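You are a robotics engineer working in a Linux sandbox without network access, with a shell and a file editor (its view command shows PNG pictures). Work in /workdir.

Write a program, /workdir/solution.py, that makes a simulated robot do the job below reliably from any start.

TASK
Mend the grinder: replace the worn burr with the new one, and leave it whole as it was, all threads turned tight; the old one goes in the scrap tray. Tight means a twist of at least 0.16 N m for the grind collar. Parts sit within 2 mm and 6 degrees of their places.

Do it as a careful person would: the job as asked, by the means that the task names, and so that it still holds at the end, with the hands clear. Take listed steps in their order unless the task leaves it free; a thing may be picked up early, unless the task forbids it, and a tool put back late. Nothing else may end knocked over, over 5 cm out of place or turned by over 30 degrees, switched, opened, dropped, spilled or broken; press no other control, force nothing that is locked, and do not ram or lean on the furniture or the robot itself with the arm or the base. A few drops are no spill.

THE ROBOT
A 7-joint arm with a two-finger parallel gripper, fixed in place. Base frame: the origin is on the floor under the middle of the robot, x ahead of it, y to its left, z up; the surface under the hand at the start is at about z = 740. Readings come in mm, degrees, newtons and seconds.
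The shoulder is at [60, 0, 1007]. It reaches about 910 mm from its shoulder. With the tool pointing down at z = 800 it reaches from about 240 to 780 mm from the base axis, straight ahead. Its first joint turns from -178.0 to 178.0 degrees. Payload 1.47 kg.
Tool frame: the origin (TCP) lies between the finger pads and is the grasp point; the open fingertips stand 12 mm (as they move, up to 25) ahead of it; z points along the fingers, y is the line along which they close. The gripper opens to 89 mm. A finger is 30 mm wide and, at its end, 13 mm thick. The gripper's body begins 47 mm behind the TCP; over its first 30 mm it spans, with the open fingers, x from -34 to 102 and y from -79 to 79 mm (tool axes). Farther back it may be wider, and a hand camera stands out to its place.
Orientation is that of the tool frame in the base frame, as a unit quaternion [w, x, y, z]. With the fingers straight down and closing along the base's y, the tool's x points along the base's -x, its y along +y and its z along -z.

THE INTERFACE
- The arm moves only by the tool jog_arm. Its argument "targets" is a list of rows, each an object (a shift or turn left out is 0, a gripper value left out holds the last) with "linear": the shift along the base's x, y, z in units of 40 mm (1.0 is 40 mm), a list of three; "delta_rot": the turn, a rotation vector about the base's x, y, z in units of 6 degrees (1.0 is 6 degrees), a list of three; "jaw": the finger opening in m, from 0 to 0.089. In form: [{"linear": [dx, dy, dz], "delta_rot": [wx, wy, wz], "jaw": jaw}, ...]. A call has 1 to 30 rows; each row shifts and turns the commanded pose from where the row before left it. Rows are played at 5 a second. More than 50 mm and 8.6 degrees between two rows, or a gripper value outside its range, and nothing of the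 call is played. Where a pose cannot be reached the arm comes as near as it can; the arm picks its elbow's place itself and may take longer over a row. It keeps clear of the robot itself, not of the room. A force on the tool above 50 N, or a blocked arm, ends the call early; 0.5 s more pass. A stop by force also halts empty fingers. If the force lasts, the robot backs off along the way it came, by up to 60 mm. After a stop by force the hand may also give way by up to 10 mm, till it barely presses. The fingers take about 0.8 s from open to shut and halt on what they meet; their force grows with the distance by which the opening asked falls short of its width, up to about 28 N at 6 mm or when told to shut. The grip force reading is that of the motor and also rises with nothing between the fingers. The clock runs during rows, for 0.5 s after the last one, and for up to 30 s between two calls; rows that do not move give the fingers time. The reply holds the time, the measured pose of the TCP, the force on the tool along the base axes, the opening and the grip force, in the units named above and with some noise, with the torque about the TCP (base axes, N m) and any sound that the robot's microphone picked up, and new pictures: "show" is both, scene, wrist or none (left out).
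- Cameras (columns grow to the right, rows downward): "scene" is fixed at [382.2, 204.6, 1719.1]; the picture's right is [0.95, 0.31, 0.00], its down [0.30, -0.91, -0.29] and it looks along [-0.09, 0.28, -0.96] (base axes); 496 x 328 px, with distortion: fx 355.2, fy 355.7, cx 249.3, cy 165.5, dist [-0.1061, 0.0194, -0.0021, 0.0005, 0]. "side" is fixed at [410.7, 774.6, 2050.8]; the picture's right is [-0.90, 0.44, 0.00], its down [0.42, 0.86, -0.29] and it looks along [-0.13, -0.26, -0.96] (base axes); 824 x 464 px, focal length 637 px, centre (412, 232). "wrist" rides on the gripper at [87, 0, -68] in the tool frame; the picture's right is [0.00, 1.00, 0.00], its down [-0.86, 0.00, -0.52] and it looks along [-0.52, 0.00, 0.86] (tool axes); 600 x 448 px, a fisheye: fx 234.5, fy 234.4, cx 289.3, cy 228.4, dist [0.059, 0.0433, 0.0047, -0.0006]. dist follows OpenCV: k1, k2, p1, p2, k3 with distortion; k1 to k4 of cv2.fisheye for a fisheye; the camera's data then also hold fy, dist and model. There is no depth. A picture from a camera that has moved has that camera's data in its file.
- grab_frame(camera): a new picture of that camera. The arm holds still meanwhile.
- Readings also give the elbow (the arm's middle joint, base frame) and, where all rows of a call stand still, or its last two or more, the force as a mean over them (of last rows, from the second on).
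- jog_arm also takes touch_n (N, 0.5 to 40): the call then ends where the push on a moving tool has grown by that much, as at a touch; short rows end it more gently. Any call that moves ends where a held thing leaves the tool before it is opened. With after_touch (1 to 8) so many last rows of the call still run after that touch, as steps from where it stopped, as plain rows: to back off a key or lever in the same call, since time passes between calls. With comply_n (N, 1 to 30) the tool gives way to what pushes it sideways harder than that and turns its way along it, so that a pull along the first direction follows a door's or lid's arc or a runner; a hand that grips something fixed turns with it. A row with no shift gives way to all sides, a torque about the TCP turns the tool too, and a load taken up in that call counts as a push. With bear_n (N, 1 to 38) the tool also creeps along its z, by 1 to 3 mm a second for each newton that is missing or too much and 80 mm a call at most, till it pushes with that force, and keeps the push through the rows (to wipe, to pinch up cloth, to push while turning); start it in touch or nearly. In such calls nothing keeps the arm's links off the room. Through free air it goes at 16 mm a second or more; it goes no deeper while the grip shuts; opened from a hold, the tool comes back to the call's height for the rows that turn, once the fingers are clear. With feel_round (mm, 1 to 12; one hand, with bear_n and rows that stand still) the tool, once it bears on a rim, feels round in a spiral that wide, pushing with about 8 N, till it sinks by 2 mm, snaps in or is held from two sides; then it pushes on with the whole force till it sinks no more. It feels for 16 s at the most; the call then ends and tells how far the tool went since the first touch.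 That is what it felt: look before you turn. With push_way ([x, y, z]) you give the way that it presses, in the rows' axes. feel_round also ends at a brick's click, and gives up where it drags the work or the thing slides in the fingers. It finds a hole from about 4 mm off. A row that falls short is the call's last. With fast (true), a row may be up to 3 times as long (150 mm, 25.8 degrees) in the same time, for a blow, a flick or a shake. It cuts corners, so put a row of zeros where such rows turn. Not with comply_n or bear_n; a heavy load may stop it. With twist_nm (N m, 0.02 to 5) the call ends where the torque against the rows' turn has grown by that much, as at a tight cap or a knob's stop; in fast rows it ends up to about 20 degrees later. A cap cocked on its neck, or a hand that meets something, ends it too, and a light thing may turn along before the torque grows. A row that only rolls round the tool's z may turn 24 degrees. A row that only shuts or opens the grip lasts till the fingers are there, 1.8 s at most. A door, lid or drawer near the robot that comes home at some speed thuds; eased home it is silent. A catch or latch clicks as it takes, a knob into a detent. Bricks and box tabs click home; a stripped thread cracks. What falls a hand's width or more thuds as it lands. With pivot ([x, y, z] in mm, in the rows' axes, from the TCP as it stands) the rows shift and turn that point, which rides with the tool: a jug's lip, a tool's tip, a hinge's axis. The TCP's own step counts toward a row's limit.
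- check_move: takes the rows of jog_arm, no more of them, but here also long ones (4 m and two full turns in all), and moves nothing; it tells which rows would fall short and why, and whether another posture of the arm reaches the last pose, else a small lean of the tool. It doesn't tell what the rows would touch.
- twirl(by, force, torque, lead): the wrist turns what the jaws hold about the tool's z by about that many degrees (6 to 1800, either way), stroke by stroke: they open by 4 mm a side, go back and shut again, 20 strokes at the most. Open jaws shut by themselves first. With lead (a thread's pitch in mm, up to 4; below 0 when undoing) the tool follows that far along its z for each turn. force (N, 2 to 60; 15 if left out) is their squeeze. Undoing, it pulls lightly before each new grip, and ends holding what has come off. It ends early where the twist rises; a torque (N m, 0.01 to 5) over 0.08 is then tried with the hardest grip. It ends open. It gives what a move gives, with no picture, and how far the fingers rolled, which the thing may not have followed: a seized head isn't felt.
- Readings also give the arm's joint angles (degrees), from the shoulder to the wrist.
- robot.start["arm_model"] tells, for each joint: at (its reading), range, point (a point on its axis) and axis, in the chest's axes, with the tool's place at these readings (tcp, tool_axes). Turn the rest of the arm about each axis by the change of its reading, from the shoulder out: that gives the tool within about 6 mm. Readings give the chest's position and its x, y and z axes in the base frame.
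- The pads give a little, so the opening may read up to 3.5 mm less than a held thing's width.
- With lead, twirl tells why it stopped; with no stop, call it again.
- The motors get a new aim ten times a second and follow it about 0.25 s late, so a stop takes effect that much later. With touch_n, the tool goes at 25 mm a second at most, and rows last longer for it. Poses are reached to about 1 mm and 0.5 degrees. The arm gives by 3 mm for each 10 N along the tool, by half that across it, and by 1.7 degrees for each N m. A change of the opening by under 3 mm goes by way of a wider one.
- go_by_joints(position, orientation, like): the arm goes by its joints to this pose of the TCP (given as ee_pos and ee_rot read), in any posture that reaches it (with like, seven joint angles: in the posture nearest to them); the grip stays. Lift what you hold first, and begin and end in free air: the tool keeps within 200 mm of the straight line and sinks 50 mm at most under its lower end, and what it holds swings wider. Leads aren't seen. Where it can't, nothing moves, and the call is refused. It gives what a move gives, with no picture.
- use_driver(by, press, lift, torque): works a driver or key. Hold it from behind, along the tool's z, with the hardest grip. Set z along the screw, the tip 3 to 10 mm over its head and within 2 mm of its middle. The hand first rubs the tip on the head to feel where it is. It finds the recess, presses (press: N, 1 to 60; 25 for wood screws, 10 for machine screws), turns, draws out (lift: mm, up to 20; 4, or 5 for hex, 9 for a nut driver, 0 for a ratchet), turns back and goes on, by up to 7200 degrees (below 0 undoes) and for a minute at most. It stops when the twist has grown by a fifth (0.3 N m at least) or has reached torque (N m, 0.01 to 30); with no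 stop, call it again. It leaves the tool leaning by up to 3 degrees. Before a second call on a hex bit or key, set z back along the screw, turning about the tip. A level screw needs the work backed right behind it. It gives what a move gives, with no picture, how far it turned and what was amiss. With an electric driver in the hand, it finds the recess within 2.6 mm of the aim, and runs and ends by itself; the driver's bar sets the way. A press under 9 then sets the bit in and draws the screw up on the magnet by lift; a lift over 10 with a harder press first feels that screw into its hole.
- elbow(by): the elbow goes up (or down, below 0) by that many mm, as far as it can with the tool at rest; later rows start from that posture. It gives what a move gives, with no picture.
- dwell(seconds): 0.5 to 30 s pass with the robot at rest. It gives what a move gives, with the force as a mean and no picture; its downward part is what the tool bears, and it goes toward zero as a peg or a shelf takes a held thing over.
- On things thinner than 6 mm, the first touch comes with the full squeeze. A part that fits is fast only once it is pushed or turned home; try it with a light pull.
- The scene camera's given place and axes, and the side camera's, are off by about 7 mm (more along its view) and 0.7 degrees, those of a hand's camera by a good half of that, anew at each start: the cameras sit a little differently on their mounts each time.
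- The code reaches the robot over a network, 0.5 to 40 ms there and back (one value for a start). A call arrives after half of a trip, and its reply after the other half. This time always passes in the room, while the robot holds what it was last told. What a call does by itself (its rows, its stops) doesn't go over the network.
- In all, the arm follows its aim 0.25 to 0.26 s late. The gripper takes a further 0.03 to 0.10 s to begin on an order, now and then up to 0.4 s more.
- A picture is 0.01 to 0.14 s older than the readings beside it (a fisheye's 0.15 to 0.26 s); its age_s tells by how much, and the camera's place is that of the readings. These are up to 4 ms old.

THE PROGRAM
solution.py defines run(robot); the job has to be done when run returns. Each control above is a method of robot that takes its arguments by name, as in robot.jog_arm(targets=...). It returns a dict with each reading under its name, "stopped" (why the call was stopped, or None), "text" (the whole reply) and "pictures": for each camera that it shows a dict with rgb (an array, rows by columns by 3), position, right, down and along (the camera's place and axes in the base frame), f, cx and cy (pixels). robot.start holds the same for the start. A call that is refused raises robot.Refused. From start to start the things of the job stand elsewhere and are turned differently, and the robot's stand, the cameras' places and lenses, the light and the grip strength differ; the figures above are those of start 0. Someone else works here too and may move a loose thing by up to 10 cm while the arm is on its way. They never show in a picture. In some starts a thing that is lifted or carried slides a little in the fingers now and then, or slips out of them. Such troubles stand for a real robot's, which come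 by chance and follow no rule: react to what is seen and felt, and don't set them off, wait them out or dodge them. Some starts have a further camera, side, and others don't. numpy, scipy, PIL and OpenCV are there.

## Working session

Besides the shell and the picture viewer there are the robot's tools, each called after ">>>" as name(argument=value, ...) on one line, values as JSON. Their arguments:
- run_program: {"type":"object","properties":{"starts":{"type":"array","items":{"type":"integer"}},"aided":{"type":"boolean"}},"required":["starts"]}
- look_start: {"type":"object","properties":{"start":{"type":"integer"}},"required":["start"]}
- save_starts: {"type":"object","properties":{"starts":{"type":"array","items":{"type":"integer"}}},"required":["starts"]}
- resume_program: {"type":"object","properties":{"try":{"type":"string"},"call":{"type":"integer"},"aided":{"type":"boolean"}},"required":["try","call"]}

Start 0 reads:
clock: 0.0
ee_pos: [133.7, 489.2, 1127.7]
ee_rot: [0.0, 0.001, 1.0, 0.0]
ft_force: [0.0, -0.6, -0.2]
torque: [-0.01, 0.03, 0.02]
width: 88.8
grip_force: 0.0
joint angles: [81.0, 4.8, 0.5, 84.8, 0.0, 90.4, -98.5]
elbow: [72.5, 73.7, 1294.6]
chest position: [0.1, 0.1, 1007.1]
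chest axes: [[1.0, -0.0004, 0.0], [0.0004, 1.0, 0.0], [0.0, 0.0, 1.0]]
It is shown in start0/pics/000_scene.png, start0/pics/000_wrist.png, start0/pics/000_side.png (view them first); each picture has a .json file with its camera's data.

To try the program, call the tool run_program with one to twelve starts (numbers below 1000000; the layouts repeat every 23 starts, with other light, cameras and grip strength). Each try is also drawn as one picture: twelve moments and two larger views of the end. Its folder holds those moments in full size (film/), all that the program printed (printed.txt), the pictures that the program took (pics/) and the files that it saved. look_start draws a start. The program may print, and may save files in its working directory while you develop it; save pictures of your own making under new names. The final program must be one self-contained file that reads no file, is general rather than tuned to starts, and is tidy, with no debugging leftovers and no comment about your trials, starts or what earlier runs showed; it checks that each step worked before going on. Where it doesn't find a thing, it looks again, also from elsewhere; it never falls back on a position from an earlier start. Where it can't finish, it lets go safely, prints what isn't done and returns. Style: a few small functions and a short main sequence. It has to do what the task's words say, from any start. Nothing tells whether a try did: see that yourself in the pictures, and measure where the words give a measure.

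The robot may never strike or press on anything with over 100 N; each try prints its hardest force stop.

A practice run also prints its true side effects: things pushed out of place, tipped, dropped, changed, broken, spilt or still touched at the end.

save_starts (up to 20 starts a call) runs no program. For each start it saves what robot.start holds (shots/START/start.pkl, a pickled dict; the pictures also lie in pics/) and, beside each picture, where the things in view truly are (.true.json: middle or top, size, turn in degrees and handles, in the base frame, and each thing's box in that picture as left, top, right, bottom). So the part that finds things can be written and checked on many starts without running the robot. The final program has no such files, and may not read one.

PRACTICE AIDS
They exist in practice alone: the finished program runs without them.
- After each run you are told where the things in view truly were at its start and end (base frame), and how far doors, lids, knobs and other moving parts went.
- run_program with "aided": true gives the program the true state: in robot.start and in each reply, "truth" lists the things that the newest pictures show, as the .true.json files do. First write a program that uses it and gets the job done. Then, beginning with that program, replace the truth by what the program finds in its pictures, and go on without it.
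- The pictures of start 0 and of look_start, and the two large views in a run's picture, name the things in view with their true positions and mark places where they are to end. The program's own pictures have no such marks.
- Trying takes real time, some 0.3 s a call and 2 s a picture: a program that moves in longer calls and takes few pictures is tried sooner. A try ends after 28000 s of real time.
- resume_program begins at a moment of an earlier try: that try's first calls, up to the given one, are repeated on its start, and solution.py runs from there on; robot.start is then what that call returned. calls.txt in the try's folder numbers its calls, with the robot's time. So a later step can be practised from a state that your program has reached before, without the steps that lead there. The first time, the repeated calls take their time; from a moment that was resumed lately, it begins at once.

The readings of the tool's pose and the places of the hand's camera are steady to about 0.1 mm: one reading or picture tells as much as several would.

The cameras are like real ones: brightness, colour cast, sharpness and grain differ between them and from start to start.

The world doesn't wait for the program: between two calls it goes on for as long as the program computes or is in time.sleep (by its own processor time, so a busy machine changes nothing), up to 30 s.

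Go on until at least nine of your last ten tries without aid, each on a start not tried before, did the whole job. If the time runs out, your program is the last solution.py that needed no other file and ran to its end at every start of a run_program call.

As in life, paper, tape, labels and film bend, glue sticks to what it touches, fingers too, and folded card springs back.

```bash
cd /workdir; ls -laR . | head -50; cat start0/pics/*.json; nproc; free -g; python3 -c "import cv2,scipy,numpy;print(cv2.__version__,scipy.__version__,numpy.__version__)"
```

```text
.:
total 16
drwxr-xr-x  4 agent agent 4096 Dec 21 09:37 .
drwxr-xr-x 22 root  root  4096 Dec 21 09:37 ..
drwxr-xr-x  2 agent agent 4096 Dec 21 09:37 pics
drwxr-xr-x  3 agent agent 4096 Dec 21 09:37 start0

./pics:
total 8
drwxr-xr-x 2 agent agent 4096 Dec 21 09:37 .
drwxr-xr-x 4 agent agent 4096 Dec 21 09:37 ..

./start0:
total 12
drwxr-xr-x 3 agent agent 4096 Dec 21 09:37 .
drwxr-xr-x 4 agent agent 4096 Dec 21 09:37 ..
drwxr-xr-x 2 agent agent 4096 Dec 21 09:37 pics

./start0/pics:
total 1088
drwxr-xr-x 2 agent agent   4096 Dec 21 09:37 .
drwxr-xr-x 3 agent agent   4096 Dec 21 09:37 ..
-rw-r--r-- 1 agent agent    273 Jan  1  1970 000_scene.json
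-rw-r--r-- 1 agent agent 221327 Jan  1  1970 000_scene.png
-rw-r--r-- 1 agent agent    195 Jan  1  1970 000_side.json
-rw-r--r-- 1 agent agent 514977 Jan  1  1970 000_side.png
-rw-r--r-- 1 agent agent    268 Jan  1  1970 000_wrist.json
-rw-r--r-- 1 agent agent 349310 Jan  1  1970 000_wrist.png
{"position": [382.2, 204.6, 1719.1], "right": [0.9494, 0.3141, 0.0], "down": [0.3005, -0.9083, -0.291], "along": [-0.0914, 0.2763, -0.9567], "f": 355.2, "cx": 249.3, "cy": 165.5, "fy": 355.7, "dist": [-0.1061, 0.0194, -0.0021, 0.0005, 0], "model": "radial", "age_s": 0.097}{"position": [410.7, 774.6, 2050.8], "right": [-0.8963, 0.4434, 0.0], "down": [0.4245, 0.858, -0.2892], "along": [-0.1283, -0.2592, -0.9573], "f": 637.4, "cx": 412.0, "cy": 232.0, "age_s": 0.089}{"position": [46.6, 488.9, 1194.7], "right": [0.0015, 1.0, 0.0002], "down": [0.8558, -0.0014, 0.5174], "along": [0.5174, -0.0006, -0.8558], "f": 234.5, "cx": 289.3, "cy": 228.4, "fy": 234.4, "dist": [0.059, 0.0433, 0.0047, -0.0006], "model": "fisheye", "age_s": 0.186}2
               total        used        free      shared  buff/cache   available
Mem:               3           0           3           0           0           3
Swap:              0           0           0
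4.12.0 1.16.1 2.3.5
```

View /workdir/start0/pics/000_scene.png

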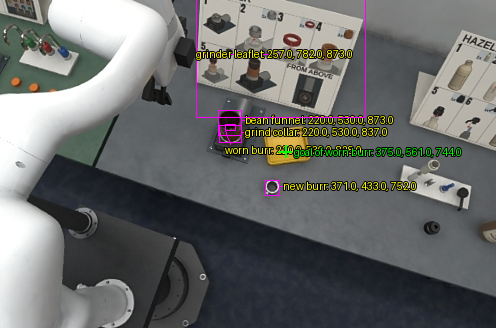

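View /workdir/start0/pics/000_wrist.png

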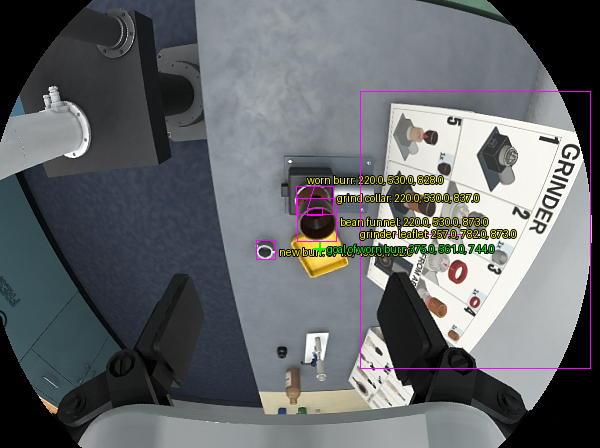

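View /workdir/start0/pics/000_side.png

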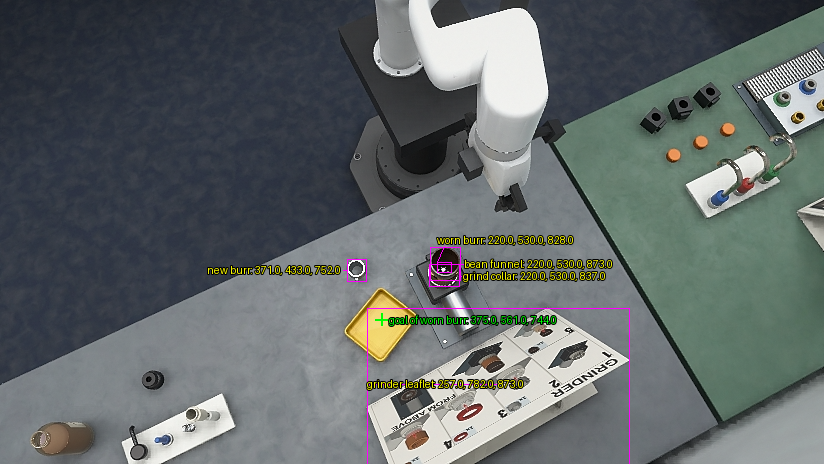

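>>> save_starts(starts=[0,1,2,3,4,5,6,7,8,9,10,11,12,13,14,15,16,17,18,19])

```text
shots/0: start.pkl, pics/000_scene.true.json, pics/000_wrist.true.json, pics/000_side.true.json
shots/1: start.pkl, pics/000_scene.true.json, pics/000_wrist.true.json, pics/000_side.true.json
shots/2: start.pkl, pics/000_scene.true.json, pics/000_wrist.true.json, pics/000_side.true.json
shots/3: start.pkl, pics/000_scene.true.json, pics/000_wrist.true.json, pics/000_side.true.json
shots/4: start.pkl, pics/000_scene.true.json, pics/000_wrist.true.json, pics/000_side.true.json
shots/5: start.pkl, pics/000_scene.true.json, pics/000_wrist.true.json, pics/000_side.true.json
shots/6: start.pkl, pics/000_scene.true.json, pics/000_wrist.true.json, pics/000_side.true.json
shots/7: start.pkl, pics/000_scene.true.json, pics/000_wrist.true.json, pics/000_side.true.json
shots/8: start.pkl, pics/000_scene.true.json, pics/000_wrist.true.json, pics/000_side.true.json
shots/9: start.pkl, pics/000_scene.true.json, pics/000_wrist.true.json, pics/000_side.true.json
shots/10: start.pkl, pics/000_scene.true.json, pics/000_wrist.true.json, pics/000_side.true.json
shots/11: start.pkl, pics/000_scene.true.json, pics/000_wrist.true.json, pics/000_side.true.json
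shots/12: start.pkl, pics/000_scene.true.json, pics/000_wrist.true.json, pics/000_side.true.json
shots/13: start.pkl, pics/000_scene.true.json, pics/000_wrist.true.json, pics/000_side.true.json
shots/14: start.pkl, pics/000_scene.true.json, pics/000_wrist.true.json, pics/000_side.true.json
shots/15: start.pkl, pics/000_scene.true.json, pics/000_wrist.true.json, pics/000_side.true.json
shots/16: start.pkl, pics/000_scene.true.json, pics/000_wrist.true.json, pics/000_side.true.json
shots/17: start.pkl, pics/000_scene.true.json, pics/000_wrist.true.json, pics/000_side.true.json
shots/18: start.pkl, pics/000_scene.true.json, pics/000_wrist.true.json, pics/000_side.true.json
shots/19: start.pkl, pics/000_scene.true.json, pics/000_wrist.true.json, pics/000_side.true.json
```

```bash
cd /workdir; ls -R shots | head -40; cat shots/0/pics/*.true.json
```

```text
shots:
0
1
10
11
12
13
14
15
16
17
18
19
2
3
4
5
6
7
8
9

shots/0:
pics
start.pkl

shots/0/pics:
000_scene.json
000_scene.png
000_scene.true.json
000_side.json
000_side.png
000_side.true.json
000_wrist.json
000_wrist.png
000_wrist.true.json

shots/1:
pics
start.pkl
{"time_s": 0.0, "things": [{"name": "new burr", "centre": [371.0, 433.0, 752.0], "size": [46.0, 37.0, 24.0], "yaw": -114.0, "tilt": 0, "foot_top_z": [740.0, 764.0], "box": [265, 180, 279, 195]}, {"name": "bean funnel", "centre": [220.0, 530.0, 873.0], "size": [55.0, 55.0, 52.0], "yaw": 0.0, "tilt": 0, "foot_top_z": [847.0, 899.0], "box": [218, 110, 241, 135]}, {"name": "grind collar", "centre": [220.0, 530.0, 837.0], "size": [57.0, 57.0, 39.0], "yaw": 0.0, "tilt": 0, "foot_top_z": [818.0, 857.0], "box": [219, 125, 241, 142]}, {"name": "worn burr", "centre": [220.0, 530.0, 828.0], "size": [46.0, 37.0, 24.0], "yaw": 0.0, "tilt": 0, "foot_top_z": [816.0, 840.0],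 "box": [225, 124, 235, 130]}, {"name": "scrap tray", "top": [375.0, 561.0, 744.0], "size": [114.0, 94.0], "yaw": 26.0}, {"name": "grinder leaflet", "centre": [257.0, 782.0, 873.0], "size": [420.0, 193.0, 265.0], "yaw": 2.0, "tilt": 0, "foot_top_z": [740.0, 1005.0], "box": [196, -8, 365, 117]}]}{"time_s": 0.0, "things": [{"name": "new burr", "centre": [371.0, 433.0, 752.0], "size": [46.0, 37.0, 24.0], "yaw": -114.0, "tilt": 0, "foot_top_z": [740.0, 764.0], "box": [347, 259, 366, 281]}, {"name": "bean funnel", "centre": [220.0, 530.0, 873.0], "size": [55.0, 55.0, 52.0], "yaw": 0.0, "tilt": 0, "foot_top_z": [847.0, 899.0], "box": [430, 247, 460, 280]}, {"name": "grind collar", "centre": [220.0, 530.0, 837.0], "size": [57.0, 57.0, 39.0], "yaw": 0.0, "tilt": 0, "foot_top_z": [818.0, 857.0], "box": [429, 264, 459, 286]}, {"name": "worn burr", "centre": [220.0, 530.0, 828.0], "size": [46.0, 37.0, 24.0], "yaw": 0.0, "tilt": 0, "foot_top_z": [816.0, 840.0], "box": [437, 262, 451, 272]}, {"name": "scrap tray", "top": [375.0, 561.0, 744.0], "size": [114.0, 94.0], "yaw": 26.0}, {"name": "grinder leaflet", "centre": [257.0, 782.0, 873.0], "size": [420.0, 193.0, 265.0], "yaw": 2.0, "tilt": 0, "foot_top_z": [740.0, 1005.0], "box": [367, 308, 629, 464]}]}{"time_s": 0.0, "things": [{"name": "new burr", "centre": [371.0, 433.0, 752.0], "size": [46.0, 37.0, 24.0], "yaw": -114.0, "tilt": 0, "foot_top_z": [740.0, 764.0], "box": [256, 240, 275, 259]}, {"name": "bean funnel", "centre": [220.0, 530.0, 873.0], "size": [55.0, 55.0, 52.0], "yaw": 0.0, "tilt": 0, "foot_top_z": [847.0, 899.0], "box": [297, 198, 336, 241]}, {"name": "grind collar", "centre": [220.0, 530.0, 837.0], "size": [57.0, 57.0, 39.0], "yaw": 0.0, "tilt": 0, "foot_top_z": [818.0, 857.0], "box": [296, 186, 333, 214]}, {"name":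 "worn burr", "centre": [220.0, 530.0, 828.0], "size": [46.0, 37.0, 24.0], "yaw": 0.0, "tilt": 0, "foot_top_z": [816.0, 840.0], "box": [307, 208, 322, 215]}, {"name": "scrap tray", "top": [375.0, 561.0, 744.0], "size": [114.0, 94.0], "yaw": 26.0}, {"name": "grinder leaflet", "centre": [257.0, 782.0, 873.0], "size": [420.0, 193.0, 265.0], "yaw": 2.0, "tilt": 0, "foot_top_z": [740.0, 1005.0], "box": [360, 91, 590, 368]}]}
```

>>> save_starts(starts=[20,21,22,23,24,25,26,27,28,29,30,31,32,33,34,35,36,37,38,39])

```text
shots/20: start.pkl, pics/000_scene.true.json, pics/000_wrist.true.json, pics/000_side.true.json
shots/21: start.pkl, pics/000_scene.true.json, pics/000_wrist.true.json, pics/000_side.true.json
shots/22: start.pkl, pics/000_scene.true.json, pics/000_wrist.true.json, pics/000_side.true.json
shots/23: start.pkl, pics/000_scene.true.json, pics/000_wrist.true.json, pics/000_side.true.json
shots/24: start.pkl, pics/000_scene.true.json, pics/000_wrist.true.json, pics/000_side.true.json
shots/25: start.pkl, pics/000_scene.true.json, pics/000_wrist.true.json, pics/000_side.true.json
shots/26: start.pkl, pics/000_scene.true.json, pics/000_wrist.true.json, pics/000_side.true.json
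shots/27: start.pkl, pics/000_scene.true.json, pics/000_wrist.true.json, pics/000_side.true.json
shots/28: start.pkl, pics/000_scene.true.json, pics/000_wrist.true.json, pics/000_side.true.json
shots/29: start.pkl, pics/000_scene.true.json, pics/000_wrist.true.json, pics/000_side.true.json
shots/30: start.pkl, pics/000_scene.true.json, pics/000_wrist.true.json, pics/000_side.true.json
shots/31: start.pkl, pics/000_scene.true.json, pics/000_wrist.true.json, pics/000_side.true.json
shots/32: start.pkl, pics/000_scene.true.json, pics/000_wrist.true.json, pics/000_side.true.json
shots/33: start.pkl, pics/000_scene.true.json, pics/000_wrist.true.json, pics/000_side.true.json
shots/34: start.pkl, pics/000_scene.true.json, pics/000_wrist.true.json, pics/000_side.true.json
shots/35: start.pkl, pics/000_scene.true.json, pics/000_wrist.true.json, pics/000_side.true.json
shots/36: start.pkl, pics/000_scene.true.json, pics/000_wrist.true.json, pics/000_side.true.json
shots/37: start.pkl, pics/000_scene.true.json, pics/000_wrist.true.json, pics/000_side.true.json
shots/38: start.pkl, pics/000_scene.true.json, pics/000_wrist.true.json, pics/000_side.true.json
shots/39: start.pkl, pics/000_scene.true.json, pics/000_wrist.true.json, pics/000_side.true.json
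```

```bash
cd /workdir; cat > ls_starts.py <<'E'
import pickle,json,glob,os
for s in range(40):
    d=pickle.load(open(f'shots/{s}/start.pkl','rb'))
    if s==0:
        for k,v in d.items():
            if k!='pictures': print(k,repr(v)[:1500])
        print({k:(v if k!='rgb' else v.shape) for k,v in d['pictures']['wrist'].items()})
    T={}
    for f in glob.glob(f'shots/{s}/pics/*.true.json'):
        for t in json.load(open(f))['things']: T[t['name']]=t
    print(s,d['ee_pos'],d['ee_rot'],{k:v['rgb'].shape for k,v in d['pictures'].items()})
    for n,t in T.items(): print('    ',n,t.get('centre',t.get('top')),t['size'],t['yaw'],t.get('foot_top_z'))
E
python3 ls_starts.py | head -190
```

```text
stopped None
text 'clock: 0.0\nee_pos: [133.7, 489.2, 1127.7]\nee_rot: [0.0, 0.001, 1.0, 0.0]\nft_force: [0.0, -0.6, -0.2]\ntorque: [-0.01, 0.03, 0.02]\nwidth: 88.8\ngrip_force: 0.0\njoint angles: [81.0, 4.8, 0.5, 84.8, 0.0, 90.4, -98.5]\nelbow: [72.5, 73.7, 1294.6]\nchest position: [0.1, 0.1, 1007.1]\nchest axes: [[1.0, -0.0004, 0.0], [0.0004, 1.0, 0.0], [0.0, 0.0, 1.0]]'
clock 0.0
ee_pos [133.7, 489.2, 1127.7]
ee_rot [0.0, 0.001, 1.0, 0.0]
ft_force [0.0, -0.6, -0.2]
torque [-0.01, 0.03, 0.02]
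width 88.8
grip_force 0.0
joint angles [81.0, 4.8, 0.5, 84.8, 0.0, 90.4, -98.5]
elbow [72.5, 73.7, 1294.6]
chest position [0.1, 0.1, 1007.1]
chest axes [[1.0, -0.0004, 0.0], [0.0004, 1.0, 0.0], [0.0, 0.0, 1.0]]
arm_model {'at': [81.02, 4.84, 0.48, 84.77, -0.04, 90.38, -98.47], 'range': [[-175.0, 175.0], [-116.0, 118.0], [-175.0, 175.0], [-3.0, 181.0], [-175.0, 175.0], [-95.0, 178.0], [-175.0, 175.0]], 'point': [[60.0, 0.0, 0.0], [60.0, 0.0, 0.0], [63.9, 24.4, 292.0], [71.6, 76.2, 287.5], [122.2, 414.4, 367.4], [122.2, 414.4, 367.4], [133.4, 489.5, 270.4]], 'axis': [[0.0, 0.0, 1.0], [-0.9877, 0.1561, 0.0], [0.0132, 0.0834, 0.9964], [-0.989, 0.1478, 0.0007], [0.1478, 0.989, 0.0068], [-0.989, 0.1478, -0.0001], [0.0001, 0.0001, -1.0]], 'slides': [False, False, False, False, False, False, False], 'tcp': [133.5, 489.6, 120.6], 'tool_axes': [[-1.0, 0.0005, -0.0001], [0.0005, 1.0, 0.0001], [0.0001, 0.0001, -1.0]]}
{'position': array([  46.6,  488.9, 1194.7]), 'right': array([1.5e-03, 1.0e+00, 2.0e-04]), 'down': array([ 0.8558, -0.0014,  0.5174]), 'along': array([ 5.174e-01, -6.000e-04, -8.558e-01]), 'f': 234.5, 'cx': 289.3, 'cy': 228.4, 'fy': 234.4, 'dist': array([ 0.059 ,  0.0433,  0.0047, -0.0006]), 'model': 'fisheye', 'age_s': 0.186, 'rgb': (448, 600, 3)}
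0 [133.7, 489.2, 1127.7] [0.0, 0.001, 1.0, 0.0] {'scene': (328, 496, 3), 'wrist': (448, 600, 3), 'side': (464, 824, 3)}
     new burr [371.0, 433.0, 752.0] [46.0, 37.0, 24.0] -114.0 [740.0, 764.0]
     bean funnel [220.0, 530.0, 873.0] [55.0, 55.0, 52.0] 0.0 [847.0, 899.0]
     grind collar [220.0, 530.0, 837.0] [57.0, 57.0, 39.0] 0.0 [818.0, 857.0]
     worn burr [220.0, 530.0, 828.0] [46.0, 37.0, 24.0] 0.0 [816.0, 840.0]
     scrap tray [375.0, 561.0, 744.0] [114.0, 94.0] 26.0 None
     grinder leaflet [257.0, 782.0, 873.0] [420.0, 193.0, 265.0] 2.0 [740.0, 1005.0]
1 [233.5, 416.0, 1150.7] [0.0, 0.0, 1.0, 0.0] {'scene': (328, 496, 3), 'wrist': (448, 600, 3), 'side': (464, 824, 3)}
     new burr [303.0, 312.0, 752.0] [46.0, 37.0, 24.0] 171.0 [740.0, 764.0]
     bean funnel [120.0, 480.0, 873.0] [55.0, 55.0, 52.0] 0.0 [847.0, 899.0]
     grind collar [120.0, 480.0, 837.0] [57.0, 57.0, 39.0] 0.0 [818.0, 857.0]
     worn burr [120.0, 480.0, 828.0] [46.0, 37.0, 24.0] 0.0 [816.0, 840.0]
     scrap tray [295.0, 556.0, 754.0] [120.0, 100.0, 28.0] -104.0 [740.0, 768.0]
2 [160.0, 417.8, 1084.4] [0.0, 0.0, 1.0, 0.0] {'scene': (328, 496, 3), 'wrist': (448, 600, 3), 'side': (464, 824, 3)}
     new burr [183.0, 313.0, 752.0] [46.0, 37.0, 24.0] 35.0 [740.0, 764.0]
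     bean funnel [220.0, 430.0, 873.0] [55.0, 55.0, 52.0] 0.0 [847.0, 899.0]
     grind collar [220.0, 430.0, 837.0] [57.0, 57.0, 39.0] 0.0 [818.0, 857.0]
     worn burr [220.0, 430.0, 828.0] [46.0, 37.0, 24.0] 0.0 [816.0, 840.0]
     scrap tray [424.0, 437.0, 754.0] [120.0, 100.0, 28.0] -23.0 [740.0, 768.0]
     grinder leaflet [192.0, 750.0, 873.0] [420.0, 193.0, 265.0] -19.0 [740.0, 1005.0]
3 [207.3, 447.3, 1079.1] [0.0, 0.0, 1.0, 0.0] {'scene': (328, 496, 3), 'wrist': (448, 600, 3), 'side': (464, 824, 3)}
     new burr [263.0, 431.0, 752.0] [46.0, 37.0, 24.0] -94.0 [740.0, 764.0]
     bean funnel [120.0, 480.0, 873.0] [55.0, 55.0, 52.0] 0.0 [847.0, 899.0]
     grind collar [120.0, 480.0, 837.0] [57.0, 57.0, 39.0] 0.0 [818.0, 857.0]
     worn burr [120.0, 480.0, 828.0] [46.0, 37.0, 24.0] 0.0 [816.0, 840.0]
     scrap tray [286.0, 533.0, 754.0] [120.0, 100.0, 28.0] 9.0 [740.0, 768.0]
     grinder leaflet [57.0, 780.0, 873.0] [420.0, 193.0, 265.0] -13.0 [740.0, 1005.0]
4 [465.1, 231.3, 1102.4] [0.0, 0.001, 1.0, 0.0] {'scene': (328, 496, 3), 'wrist': (448, 600, 3), 'side': (464, 824, 3)}
     new burr [79.0, 500.0, 752.0] [46.0, 37.0, 24.0] 54.0 [740.0, 764.0]
     bean funnel [170.0, 530.0, 873.0] [55.0, 55.0, 52.0] 0.0 [847.0, 899.0]
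     grind collar [170.0, 530.0, 837.0] [57.0, 57.0, 39.0] 0.0 [818.0, 857.0]
     worn burr [170.0, 530.0, 828.0] [46.0, 37.0, 24.0] 0.0 [816.0, 840.0]
     scrap tray [438.0, 511.0, 744.0] [114.0, 94.0] -142.0 None
5 [151.8, 456.4, 1105.5] [0.0, 0.0, 1.0, 0.0] {'scene': (328, 496, 3), 'wrist': (448, 600, 3), 'side': (464, 824, 3)}
     new burr [383.0, 282.0, 752.0] [46.0, 37.0, 24.0] -105.0 [740.0, 764.0]
     bean funnel [220.0, 430.0, 873.0] [55.0, 55.0, 52.0] 0.0 [847.0, 899.0]
     grind collar [220.0, 430.0, 837.0] [57.0, 57.0, 39.0] 0.0 [818.0, 857.0]
     worn burr [220.0, 430.0, 828.0] [46.0, 37.0, 24.0] 0.0 [816.0, 840.0]
     scrap tray [446.0, 475.0, 744.0] [114.0, 94.0] -29.0 None
     grinder leaflet [276.0, 730.0, 873.0] [420.0, 193.0, 265.0] 2.0 [740.0, 1005.0]
6 [367.0, 137.0, 1094.0] [0.0, 0.0, 1.0, 0.0] {'scene': (328, 496, 3), 'wrist': (448, 600, 3), 'side': (464, 824, 3)}
     new burr [329.0, 382.0, 752.0] [46.0, 37.0, 24.0] -171.0 [740.0, 764.0]
     bean funnel [270.0, 480.0, 873.0] [55.0, 55.0, 52.0] 0.0 [847.0, 899.0]
     grind collar [270.0, 480.0, 837.0] [57.0, 57.0, 39.0] 0.0 [818.0, 857.0]
     worn burr [270.0, 480.0, 828.0] [46.0, 37.0, 24.0] 0.0 [816.0, 840.0]
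     scrap tray [488.0, 579.0, 744.0] [114.0, 94.0] 17.0 None
7 [362.3, 287.6, 1139.6] [0.0, 0.0, 1.0, 0.0] {'scene': (328, 496, 3), 'wrist': (448, 600, 3), 'side': (464, 824, 3)}
     new burr [553.0, 450.0, 752.0] [46.0, 37.0, 24.0] 13.0 [740.0, 764.0]
     bean funnel [270.0, 430.0, 873.0] [55.0, 55.0, 52.0] 0.0 [847.0, 899.0]
     grind collar [270.0, 430.0, 837.0] [57.0, 57.0, 39.0] 0.0 [818.0, 857.0]
     worn burr [270.0, 430.0, 828.0] [46.0, 37.0, 24.0] 0.0 [816.0, 840.0]
     scrap tray [446.0, 313.0, 754.0] [120.0, 100.0, 28.0] -65.0 [740.0, 768.0]
8 [348.9, 304.0, 1119.6] [0.0, 0.0, 1.0, 0.0] {'scene': (328, 496, 3), 'wrist': (448, 600, 3), 'side': (464, 824, 3)}
     new burr [371.0, 290.0, 752.0] [46.0, 37.0, 24.0] 36.0 [740.0, 764.0]
     burr retainer [220.0, 430.0, 838.0] [45.0, 45.0, 11.0] 0.0 [833.0, 844.0]
     bean funnel [220.0, 430.0, 873.0] [55.0, 55.0, 52.0] 0.0 [847.0, 899.0]
     grind collar [220.0, 430.0, 837.0] [57.0, 57.0, 39.0] 0.0 [818.0, 857.0]
     worn burr [220.0, 430.0, 828.0] [46.0, 37.0, 24.0] 0.0 [816.0, 840.0]
     scrap tray [436.0, 498.0, 754.0] [120.0, 100.0, 28.0] 7.0 [740.0, 768.0]
9 [61.6, 431.6, 1109.4] [0.0, 0.0, 1.0, 0.0] {'scene': (328, 496, 3), 'wrist': (448, 600, 3), 'side': (464, 824, 3)}
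     new burr [401.0, 510.0, 752.0] [46.0, 37.0, 24.0] -11.0 [740.0, 764.0]
     bean funnel [170.0, 530.0, 873.0] [55.0, 55.0, 52.0] 0.0 [847.0, 899.0]
     grind collar [170.0, 530.0, 837.0] [57.0, 57.0, 39.0] 0.0 [818.0, 857.0]
     worn burr [170.0, 530.0, 828.0] [46.0, 37.0, 24.0] 0.0 [816.0, 840.0]
     scrap tray [295.0, 689.0, 744.0] [114.0, 94.0] 18.0 None
10 [-139.3, 434.2, 1148.7] [0.0, 0.0, 1.0, 0.0] {'scene': (328, 496, 3), 'wrist': (448, 600, 3), 'side': (464, 824, 3)}
     new burr [74.0, 591.0, 752.0] [46.0, 37.0, 24.0] 105.0 [740.0, 764.0]
     bean funnel [170.0, 530.0, 873.0] [55.0, 55.0, 52.0] 0.0 [847.0, 899.0]
     grind collar [170.0, 530.0, 837.0] [57.0, 57.0, 39.0] 0.0 [818.0, 857.0]
     worn burr [170.0, 530.0, 828.0] [46.0, 37.0, 24.0] 0.0 [816.0, 840.0]
     scrap tray [324.0, 593.0, 744.0] [114.0, 94.0] -109.0 None
11 [-124.2, 337.9, 1096.5] [0.0, 0.0, 1.0, 0.0] {'scene': (328, 496, 3), 'wrist': (448, 600, 3), 'side': (464, 824, 3)}
     new burr [225.0, 383.0, 752.0] [46.0, 37.0, 24.0] 51.0 [740.0, 764.0]
     bean funnel [120.0, 480.0, 873.0] [55.0, 55.0, 52.0] 0.0 [847.0, 899.0]
     grind collar [120.0, 480.0, 837.0] [57.0, 57.0, 39.0] 0.0 [818.0, 857.0]
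     worn burr [120.0, 480.0, 828.0] [46.0, 37.0, 24.0] 0.0 [816.0, 840.0]
     scrap tray [295.0, 570.0, 744.0] [114.0, 94.0] 156.0 None
12 [55.8, 459.3, 1136.0] [0.0, 0.0, 1.0, 0.0] {'scene': (328, 496, 3), 'wrist': (448, 600, 3), 'side': (464, 824, 3)}
     new burr [303.0, 376.0, 752.0] [46.0, 37.0, 24.0] 118.0 [740.0, 764.0]
     bean funnel [170.0, 480.0, 873.0] [55.0, 55.0, 52.0] 0.0 [847.0, 899.0]
     grind collar [170.0, 480.0, 837.0] [57.0, 57.0, 39.0] 0.0 [818.0, 857.0]
     worn burr [170.0, 480.0, 828.0] [46.0, 37.0, 24.0] 0.0 [816.0, 840.0]
     scrap tray [368.0, 534.0, 744.0] [114.0, 94.0] -5.0 None
13 [348.1, 305.3, 1100.9] [0.0, 0.0, 1.0, 0.0] {'scene': (328, 496, 3), 'wrist': (448, 600, 3), 'side': (464, 824, 3)}
     new burr [275.0, 521.0, 752.0] [46.0, 37.0, 24.0] -167.0 [740.0, 764.0]
     bean funnel [220.0, 630.0, 873.0] [55.0, 55.0, 52.0] 0.0 [847.0, 899.0]
     grind collar [220.0, 630.0, 837.0] [57.0, 57.0, 39.0] 0.0 [818.0, 857.0]
     worn burr [220.0, 630.0, 828.0] [46.0, 37.0, 24.0] 0.0 [816.0, 840.0]
     scrap tray [403.0, 618.0, 744.0] [114.0, 94.0] 120.0 None
14 [-70.3, 381.4, 1172.9] [0.0, 0.0, 1.0, 0.0] {'scene': (328, 496, 3), 'wrist': (448, 600, 3), 'side': (464, 824, 3)}
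     new burr [3.0, 528.0, 752.0] [46.0, 37.0, 24.0] -110.0 [740.0, 764.0]
     bean funnel [120.0, 530.0, 873.0] [55.0, 55.0, 52.0] 0.0 [847.0, 899.0]
     grind collar [120.0, 530.0, 837.0] [57.0, 57.0, 39.0] 0.0 [818.0, 857.0]
     worn burr [120.0, 530.0, 828.0] [46.0, 37.0, 24.0] 0.0 [816.0, 840.0]
     scrap tray [359.0, 568.0, 744.0] [114.0, 94.0] 15.0 None
15 [137.9, 504.7, 1116.2] [0.0, 0.001, 1.0, 0.0] {'scene': (328, 496, 3), 'wrist': (448, 600, 3), 'side': (464, 824, 3)}
     new burr [401.0, 575.0, 752.0] [46.0, 37.0, 24.0] -135.0 [740.0, 764.0]
     bean funnel [70.0, 530.0, 873.0] [55.0, 55.0, 52.0] 0.0 [847.0, 899.0]
     grind collar [70.0, 530.0, 837.0] [57.0, 57.0, 39.0] 0.0 [818.0, 857.0]
     worn burr [70.0, 530.0, 828.0] [46.0, 37.0, 24.0] 0.0 [816.0, 840.0]
     scrap tray [249.0, 558.0, 754.0] [120.0, 100.0, 28.0] 28.0 [740.0, 768.0]
16 [-28.2, 461.8, 1108.7] [0.0, 0.0, 1.0, 0.0] {'scene': (328, 496, 3), 'wrist': (448, 600, 3), 'side': (464, 824, 3)}
     new burr [250.0, 311.0, 752.0] [46.0, 37.0, 24.0] 53.0 [740.0, 764.0]
     bean funnel [170.0, 430.0, 873.0] [55.0, 55.0, 52.0] 0.0 [847.0, 899.0]
     grind collar [170.0, 430.0, 837.0] [57.0, 57.0, 39.0] 0.0 [818.0, 857.0]
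     worn burr [170.0, 430.0, 828.0] [46.0, 37.0, 24.0] 0.0 [816.0, 840.0]
     scrap tray [337.0, 510.0, 744.0] [114.0, 94.0] -18.0 None
     grinder leaflet [79.0, 736.0, 873.0] [420.0, 193.0, 265.0] 3.0 [740.0, 1005.0]
17 [232.9, 470.0, 1116.0] [0.0, 0.0, 1.0, 0.0] {'scene': (328, 496, 3), 'wrist': (448, 600, 3), 'side': (464, 824, 3)}
     new burr [83.0, 282.0, 752.0] [46.0, 37.0, 24.0] -79.0 [740.0, 764.0]
     bean funnel [120.0, 430.0, 873.0] [55.0, 55.0, 52.0] 0.0 [847.0, 899.0]
     grind collar [120.0, 430.0, 837.0] [57.0, 57.0, 39.0] 0.0 [818.0, 857.0]
     worn burr [120.0, 430.0, 828.0] [46.0, 37.0, 24.0] 0.0 [816.0, 840.0]
     scrap tray [282.0, 485.0, 754.0] [120.0, 100.0, 28.0] -14.0 [740.0, 768.0]
     grinder leaflet [185.0, 790.0, 873.0] [420.0, 193.0, 265.0] 2.0 [740.0, 1005.0]
18 [449.6, 203.5, 1092.8] [0.0, 0.001, 1.0, 0.0] {'scene': (328, 496, 3), 'wrist': (448, 600, 3), 'side': (464, 824, 3)}
     new burr [396.0, 640.0, 752.0] [46.0, 37.0, 24.0] -17.0 [740.0, 764.0]
     bean funnel [220.0, 580.0, 873.0] [55.0, 55.0, 52.0] 0.0 [847.0, 899.0]
     grind collar [220.0, 580.0, 837.0] [57.0, 57.0, 39.0] 0.0 [818.0, 857.0]
     worn burr [220.0, 580.0, 828.0] [46.0, 37.0, 24.0] 0.0 [816.0, 840.0]
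     scrap tray [250.0, 462.0, 744.0] [114.0, 94.0] -83.0 None
19 [409.4, 279.4, 1133.0] [0.0, 0.0, 1.0, 0.0] {'scene': (328, 496, 3), 'wrist': (448, 600, 3), 'side': (464, 824, 3)}
     new burr [364.0, 418.0, 752.0] [46.0, 37.0, 24.0] 13.0 [740.0, 764.0]
     burr retainer [220.0, 480.0, 838.0] [45.0, 45.0, 11.0] 0.0 [833.0, 844.0]
     bean funnel [220.0, 480.0, 873.0] [55.0, 55.0, 52.0] 0.0 [847.0, 899.0]
     grind collar [220.0, 480.0, 837.0] [57.0, 57.0, 39.0] 0.0 [818.0, 857.0]
     worn burr [220.0, 480.0, 828.0] [46.0, 37.0, 24.0] 0.0 [816.0, 840.0]
     scrap tray [390.0, 646.0, 744.0] [114.0, 94.0] -10.0 None
20 [110.1, 422.2, 1176.6] [0.0, 0.0, 1.0, 0.0] {'scene': (328, 496, 3), 'wrist': (448, 600, 3), 'side': (464, 824, 3)}
     new burr [209.0, 421.0, 752.0] [46.0, 37.0, 24.0] -107.0 [740.0, 764.0]
     bean funnel [170.0, 530.0, 873.0] [55.0, 55.0, 52.0] 0.0 [847.0, 899.0]
     grind collar [170.0, 530.0, 837.0] [57.0, 57.0, 39.0] 0.0 [818.0, 857.0]
     worn burr [170.0, 530.0, 828.0] [46.0, 37.0, 24.0] 0.0 [816.0, 840.0]
     scrap tray [350.0, 469.0, 744.0] [114.0, 94.0] -84.0 None
21 [-19.8, 513.0, 1102.0] [0.0, 0.0, 1.0, 0.0] {'scene': (328, 496, 3), 'wrist': (448, 600, 3), 'side': (464, 824, 3)}
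     new burr [186.0, 433.0, 752.0] [46.0, 37.0, 24.0] -128.0 [740.0, 764.0]
     bean funnel [170.0, 530.0, 873.0] [55.0, 55.0, 52.0] 0.0 [847.0, 899.0]
     grind collar [170.0, 530.0, 837.0] [57.0, 57.0, 39.0] 0.0 [818.0, 857.0]
     worn burr [170.0, 530.0, 828.0] [46.0, 37.0, 24.0] 0.0 [816.0, 840.0]
     scrap tray [437.0, 601.0, 744.0] [114.0, 94.0] -138.0 None
22 [120.4, 506.8, 1078.5] [0.0, 0.001, 1.0, 0.0] {'scene': (328, 496, 3), 'wrist': (448, 600, 3), 'side': (464, 824, 3)}
     new burr [427.0, 416.0, 752.0] [46.0, 37.0, 24.0] -80.0 [740.0, 764.0]
     bean funnel [220.0, 530.0, 873.0] [55.0, 55.0, 52.0] 0.0 [847.0, 899.0]
     grind collar [220.0, 530.0, 837.0] [57.0, 57.0, 39.0] 0.0 [818.0, 857.0]
     worn burr [220.0, 530.0, 828.0] [46.0, 37.0, 24.0] 0.0 [816.0, 840.0]
     scrap tray [403.0, 541.0, 754.0] [120.0, 100.0, 28.0] 26.0 [740.0, 768.0]
23 [-138.1, 465.7, 1104.9] [0.0, 0.0, 1.0, 0.0] {'scene': (328, 496, 3), 'wrist': (448, 600, 3), 'side': (464, 824, 3)}
     new burr [371.0, 433.0, 752.0] [46.0, 37.0, 24.0] -114.0 [740.0, 764.0]
     bean funnel [220.0, 530.0, 873.0] [55.0, 55.0, 52.0] 0.0 [847.0, 899.0]
     grind collar [220.0, 530.0, 837.0] [57.0, 57.0, 39.0] 0.0 [818.0, 857.0]
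     worn burr [220.0, 530.0, 828.0] [46.0, 37.0, 24.0] 0.0 [816.0, 840.0]
     scrap tray [375.0, 561.0, 744.0] [114.0, 94.0] 26.0 None
     valve coil [-372.0, 418.0, 758.0] [36.0, 43.0, 36.0] 20.0 [740.0, 776.0]
24 [412.4, 199.7, 1122.8] [0.0, 0.001, 1.0, 0.0] {'scene': (328, 496, 3), 'wrist': (448, 600, 3), 'side': (464, 824, 3)}
     new burr [303.0, 312.0, 752.0] [46.0, 37.0, 24.0] 171.0 [740.0, 764.0]
     bean funnel [120.0, 480.0, 873.0] [55.0, 55.0, 52.0] 0.0 [847.0, 899.0]
     grind collar [120.0, 480.0, 837.0] [57.0, 57.0, 39.0] 0.0 [818.0, 857.0]
     worn burr [120.0, 480.0, 828.0] [46.0, 37.0, 24.0] 0.0 [816.0, 840.0]
     scrap tray [295.0, 556.0, 744.0] [114.0, 94.0] -104.0 None
25 [304.2, 348.9, 1174.8] [0.0, 0.0, 1.0, 0.0] {'scene': (328, 496, 3), 'wrist': (448, 600, 3), 'side': (464, 824, 3)}
     new burr [183.0, 313.0, 752.0] [46.0, 37.0, 24.0] 35.0 [740.0, 764.0]
     bean funnel [220.0, 430.0, 873.0] [55.0, 55.0, 52.0] 0.0 [847.0, 899.0]
     grind collar [220.0, 430.0, 837.0] [57.0, 57.0, 39.0] 0.0 [818.0, 857.0]
     worn burr [220.0, 430.0, 828.0] [46.0, 37.0, 24.0] 0.0 [816.0, 840.0]
     scrap tray [424.0, 437.0, 744.0] [114.0, 94.0] -23.0 None
26 [400.3, 353.5, 1079.0] [0.0, 0.0, 1.0, 0.0] {'scene': (328, 496, 3), 'wrist': (448, 600, 3), 'side': (464, 824, 3)}
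     new burr [263.0, 431.0, 752.0] [46.0, 37.0, 24.0] -94.0 [740.0, 764.0]
     bean funnel [120.0, 480.0, 873.0] [55.0, 55.0, 52.0] 0.0 [847.0, 899.0]
     grind collar [120.0, 480.0, 837.0] [57.0, 57.0, 39.0] 0.0 [818.0, 857.0]
     worn burr [120.0, 480.0, 828.0] [46.0, 37.0, 24.0] 0.0 [816.0, 840.0]
     scrap tray [286.0, 533.0, 754.0] [120.0, 100.0, 28.0] 9.0 [740.0, 768.0]
     pump barrel [642.0, 530.0, 825.0] [26.0, 26.0, 146.0] 0.0 [752.0, 898.0]
27 [293.4, 128.7, 1173.4] [0.0, 0.0, 1.0, 0.0] {'scene': (328, 496, 3), 'wrist': (448, 600, 3), 'side': (464, 824, 3)}
     new burr [79.0, 500.0, 752.0] [46.0, 37.0, 24.0] 54.0 [740.0, 764.0]
     bean funnel [170.0, 530.0, 873.0] [55.0, 55.0, 52.0] 0.0 [847.0, 899.0]
```

```bash
cd /workdir; python3 ls_starts.py | tail -n +190 | grep -v -e funnel -e collar; cat > mos.py <<'E'
import cv2,numpy as np,sys,pickle
def mosaic(ims,cols,out,scale=1):
    h=max(i.shape[0] for i in ims); w=max(i.shape[1] for i in ims)
    rows=(len(ims)+cols-1)//cols
    M=np.zeros((rows*h,cols*w,3),np.uint8)
    for k,i in enumerate(ims):
        M[k//cols*h:k//cols*h+i.shape[0],k%cols*w:k%cols*w+i.shape[1]]=i
    if scale!=1: M=cv2.resize(M,None,fx=scale,fy=scale,interpolation=cv2.INTER_CUBIC if scale>1 else cv2.INTER_AREA)
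    cv2.imwrite(out,M)
E
mkdir -p v; python3 -c "
from mos import *
for cam in ['wrist','scene']:
  ims=[]
  for s in range(12):
    i=cv2.imread(f'shots/{s}/pics/000_{cam}.png'); cv2.putText(i,str(s),(5,25),0,0.8,(0,255,255),2); ims.append(i)
  mosaic(ims,3,f'v/{cam}_a.png')
"
```

```text
     worn burr [170.0, 530.0, 828.0] [46.0, 37.0, 24.0] 0.0 [816.0, 840.0]
     scrap tray [438.0, 511.0, 744.0] [114.0, 94.0] -142.0 None
28 [-16.2, 483.7, 1128.2] [0.0, 0.0, 1.0, 0.0] {'scene': (328, 496, 3), 'wrist': (448, 600, 3), 'side': (464, 824, 3)}
     new burr [383.0, 282.0, 752.0] [46.0, 37.0, 24.0] -105.0 [740.0, 764.0]
     worn burr [220.0, 430.0, 828.0] [46.0, 37.0, 24.0] 0.0 [816.0, 840.0]
     scrap tray [446.0, 475.0, 744.0] [114.0, 94.0] -29.0 None
29 [414.7, 180.1, 1133.4] [0.0, 0.0, 1.0, 0.0] {'scene': (328, 496, 3), 'wrist': (448, 600, 3), 'side': (464, 824, 3)}
     new burr [329.0, 382.0, 752.0] [46.0, 37.0, 24.0] -171.0 [740.0, 764.0]
     worn burr [270.0, 480.0, 828.0] [46.0, 37.0, 24.0] 0.0 [816.0, 840.0]
     scrap tray [488.0, 579.0, 744.0] [114.0, 94.0] 17.0 None
30 [318.4, 420.6, 1097.9] [0.0, 0.0, 1.0, 0.0] {'scene': (328, 496, 3), 'wrist': (448, 600, 3), 'side': (464, 824, 3)}
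     new burr [553.0, 450.0, 752.0] [46.0, 37.0, 24.0] 13.0 [740.0, 764.0]
     worn burr [270.0, 430.0, 828.0] [46.0, 37.0, 24.0] 0.0 [816.0, 840.0]
     scrap tray [446.0, 313.0, 754.0] [120.0, 100.0, 28.0] -65.0 [740.0, 768.0]
     grinder leaflet [183.0, 745.0, 873.0] [420.0, 193.0, 265.0] -11.0 [740.0, 1005.0]
31 [260.2, 362.5, 1112.4] [0.0, 0.0, 1.0, 0.0] {'scene': (328, 496, 3), 'wrist': (448, 600, 3), 'side': (464, 824, 3)}
     new burr [371.0, 290.0, 752.0] [46.0, 37.0, 24.0] 36.0 [740.0, 764.0]
     worn burr [220.0, 430.0, 828.0] [46.0, 37.0, 24.0] 0.0 [816.0, 840.0]
     scrap tray [436.0, 497.0, 754.0] [120.0, 100.0, 28.0] 7.0 [740.0, 768.0]
     grinder leaflet [259.0, 699.0, 873.0] [420.0, 193.0, 265.0] -7.0 [740.0, 1005.0]
32 [-131.2, 409.8, 1089.5] [0.0, 0.0, 1.0, 0.0] {'scene': (328, 496, 3), 'wrist': (448, 600, 3), 'side': (464, 824, 3)}
     new burr [401.0, 510.0, 752.0] [46.0, 37.0, 24.0] -11.0 [740.0, 764.0]
     worn burr [170.0, 530.0, 828.0] [46.0, 37.0, 24.0] 0.0 [816.0, 840.0]
     scrap tray [295.0, 689.0, 744.0] [114.0, 94.0] 18.0 None
     valve coil [-422.0, 418.0, 758.0] [36.0, 43.0, 36.0] 20.0 [740.0, 776.0]
33 [172.8, 429.4, 1158.5] [0.0, 0.0, 1.0, 0.0] {'scene': (328, 496, 3), 'wrist': (448, 600, 3), 'side': (464, 824, 3)}
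     new burr [74.0, 591.0, 752.0] [46.0, 37.0, 24.0] 105.0 [740.0, 764.0]
     worn burr [170.0, 530.0, 828.0] [46.0, 37.0, 24.0] 0.0 [816.0, 840.0]
     scrap tray [324.0, 593.0, 744.0] [114.0, 94.0] -109.0 None
34 [-150.3, 376.2, 1122.2] [0.0, 0.0, 1.0, 0.0] {'scene': (328, 496, 3), 'wrist': (448, 600, 3), 'side': (464, 824, 3)}
     new burr [225.0, 383.0, 752.0] [46.0, 37.0, 24.0] 51.0 [740.0, 764.0]
     worn burr [120.0, 480.0, 828.0] [46.0, 37.0, 24.0] 0.0 [816.0, 840.0]
     scrap tray [295.0, 570.0, 744.0] [114.0, 94.0] 156.0 None
35 [-111.0, 443.3, 1087.6] [0.0, 0.0, 1.0, 0.0] {'scene': (328, 496, 3), 'wrist': (448, 600, 3), 'side': (464, 824, 3)}
     new burr [303.0, 376.0, 752.0] [46.0, 37.0, 24.0] 118.0 [740.0, 764.0]
     worn burr [170.0, 480.0, 828.0] [46.0, 37.0, 24.0] 0.0 [816.0, 840.0]
     scrap tray [368.0, 534.0, 744.0] [114.0, 94.0] -5.0 None
36 [334.4, 319.9, 1152.9] [0.0, 0.0, 1.0, 0.0] {'scene': (328, 496, 3), 'wrist': (448, 600, 3), 'side': (464, 824, 3)}
     new burr [275.0, 521.0, 752.0] [46.0, 37.0, 24.0] -167.0 [740.0, 764.0]
     worn burr [220.0, 630.0, 828.0] [46.0, 37.0, 24.0] 0.0 [816.0, 840.0]
     scrap tray [403.0, 618.0, 744.0] [114.0, 94.0] 120.0 None
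37 [240.8, 292.4, 1083.3] [0.0, 0.0, 1.0, 0.0] {'scene': (328, 496, 3), 'wrist': (448, 600, 3), 'side': (464, 824, 3)}
     new burr [3.0, 528.0, 752.0] [46.0, 37.0, 24.0] -110.0 [740.0, 764.0]
     worn burr [120.0, 530.0, 828.0] [46.0, 37.0, 24.0] 0.0 [816.0, 840.0]
     scrap tray [359.0, 568.0, 744.0] [114.0, 94.0] 15.0 None
38 [287.3, 345.0, 1152.8] [0.0, 0.0, 1.0, 0.0] {'scene': (328, 496, 3), 'wrist': (448, 600, 3), 'side': (464, 824, 3)}
     new burr [401.0, 575.0, 752.0] [46.0, 37.0, 24.0] -135.0 [740.0, 764.0]
     burr retainer [70.0, 530.0, 838.0] [45.0, 45.0, 11.0] 0.0 [833.0, 844.0]
     worn burr [70.0, 530.0, 828.0] [46.0, 37.0, 24.0] 0.0 [816.0, 840.0]
     scrap tray [249.0, 558.0, 744.0] [114.0, 94.0] 28.0 None
39 [183.2, 321.4, 1177.1] [0.0, 0.001, 1.0, 0.0] {'scene': (328, 496, 3), 'wrist': (448, 600, 3), 'side': (464, 824, 3)}
     new burr [250.0, 311.0, 752.0] [46.0, 37.0, 24.0] 53.0 [740.0, 764.0]
     worn burr [170.0, 430.0, 828.0] [46.0, 37.0, 24.0] 0.0 [816.0, 840.0]
     scrap tray [337.0, 509.0, 744.0] [114.0, 94.0] -18.0 None
```

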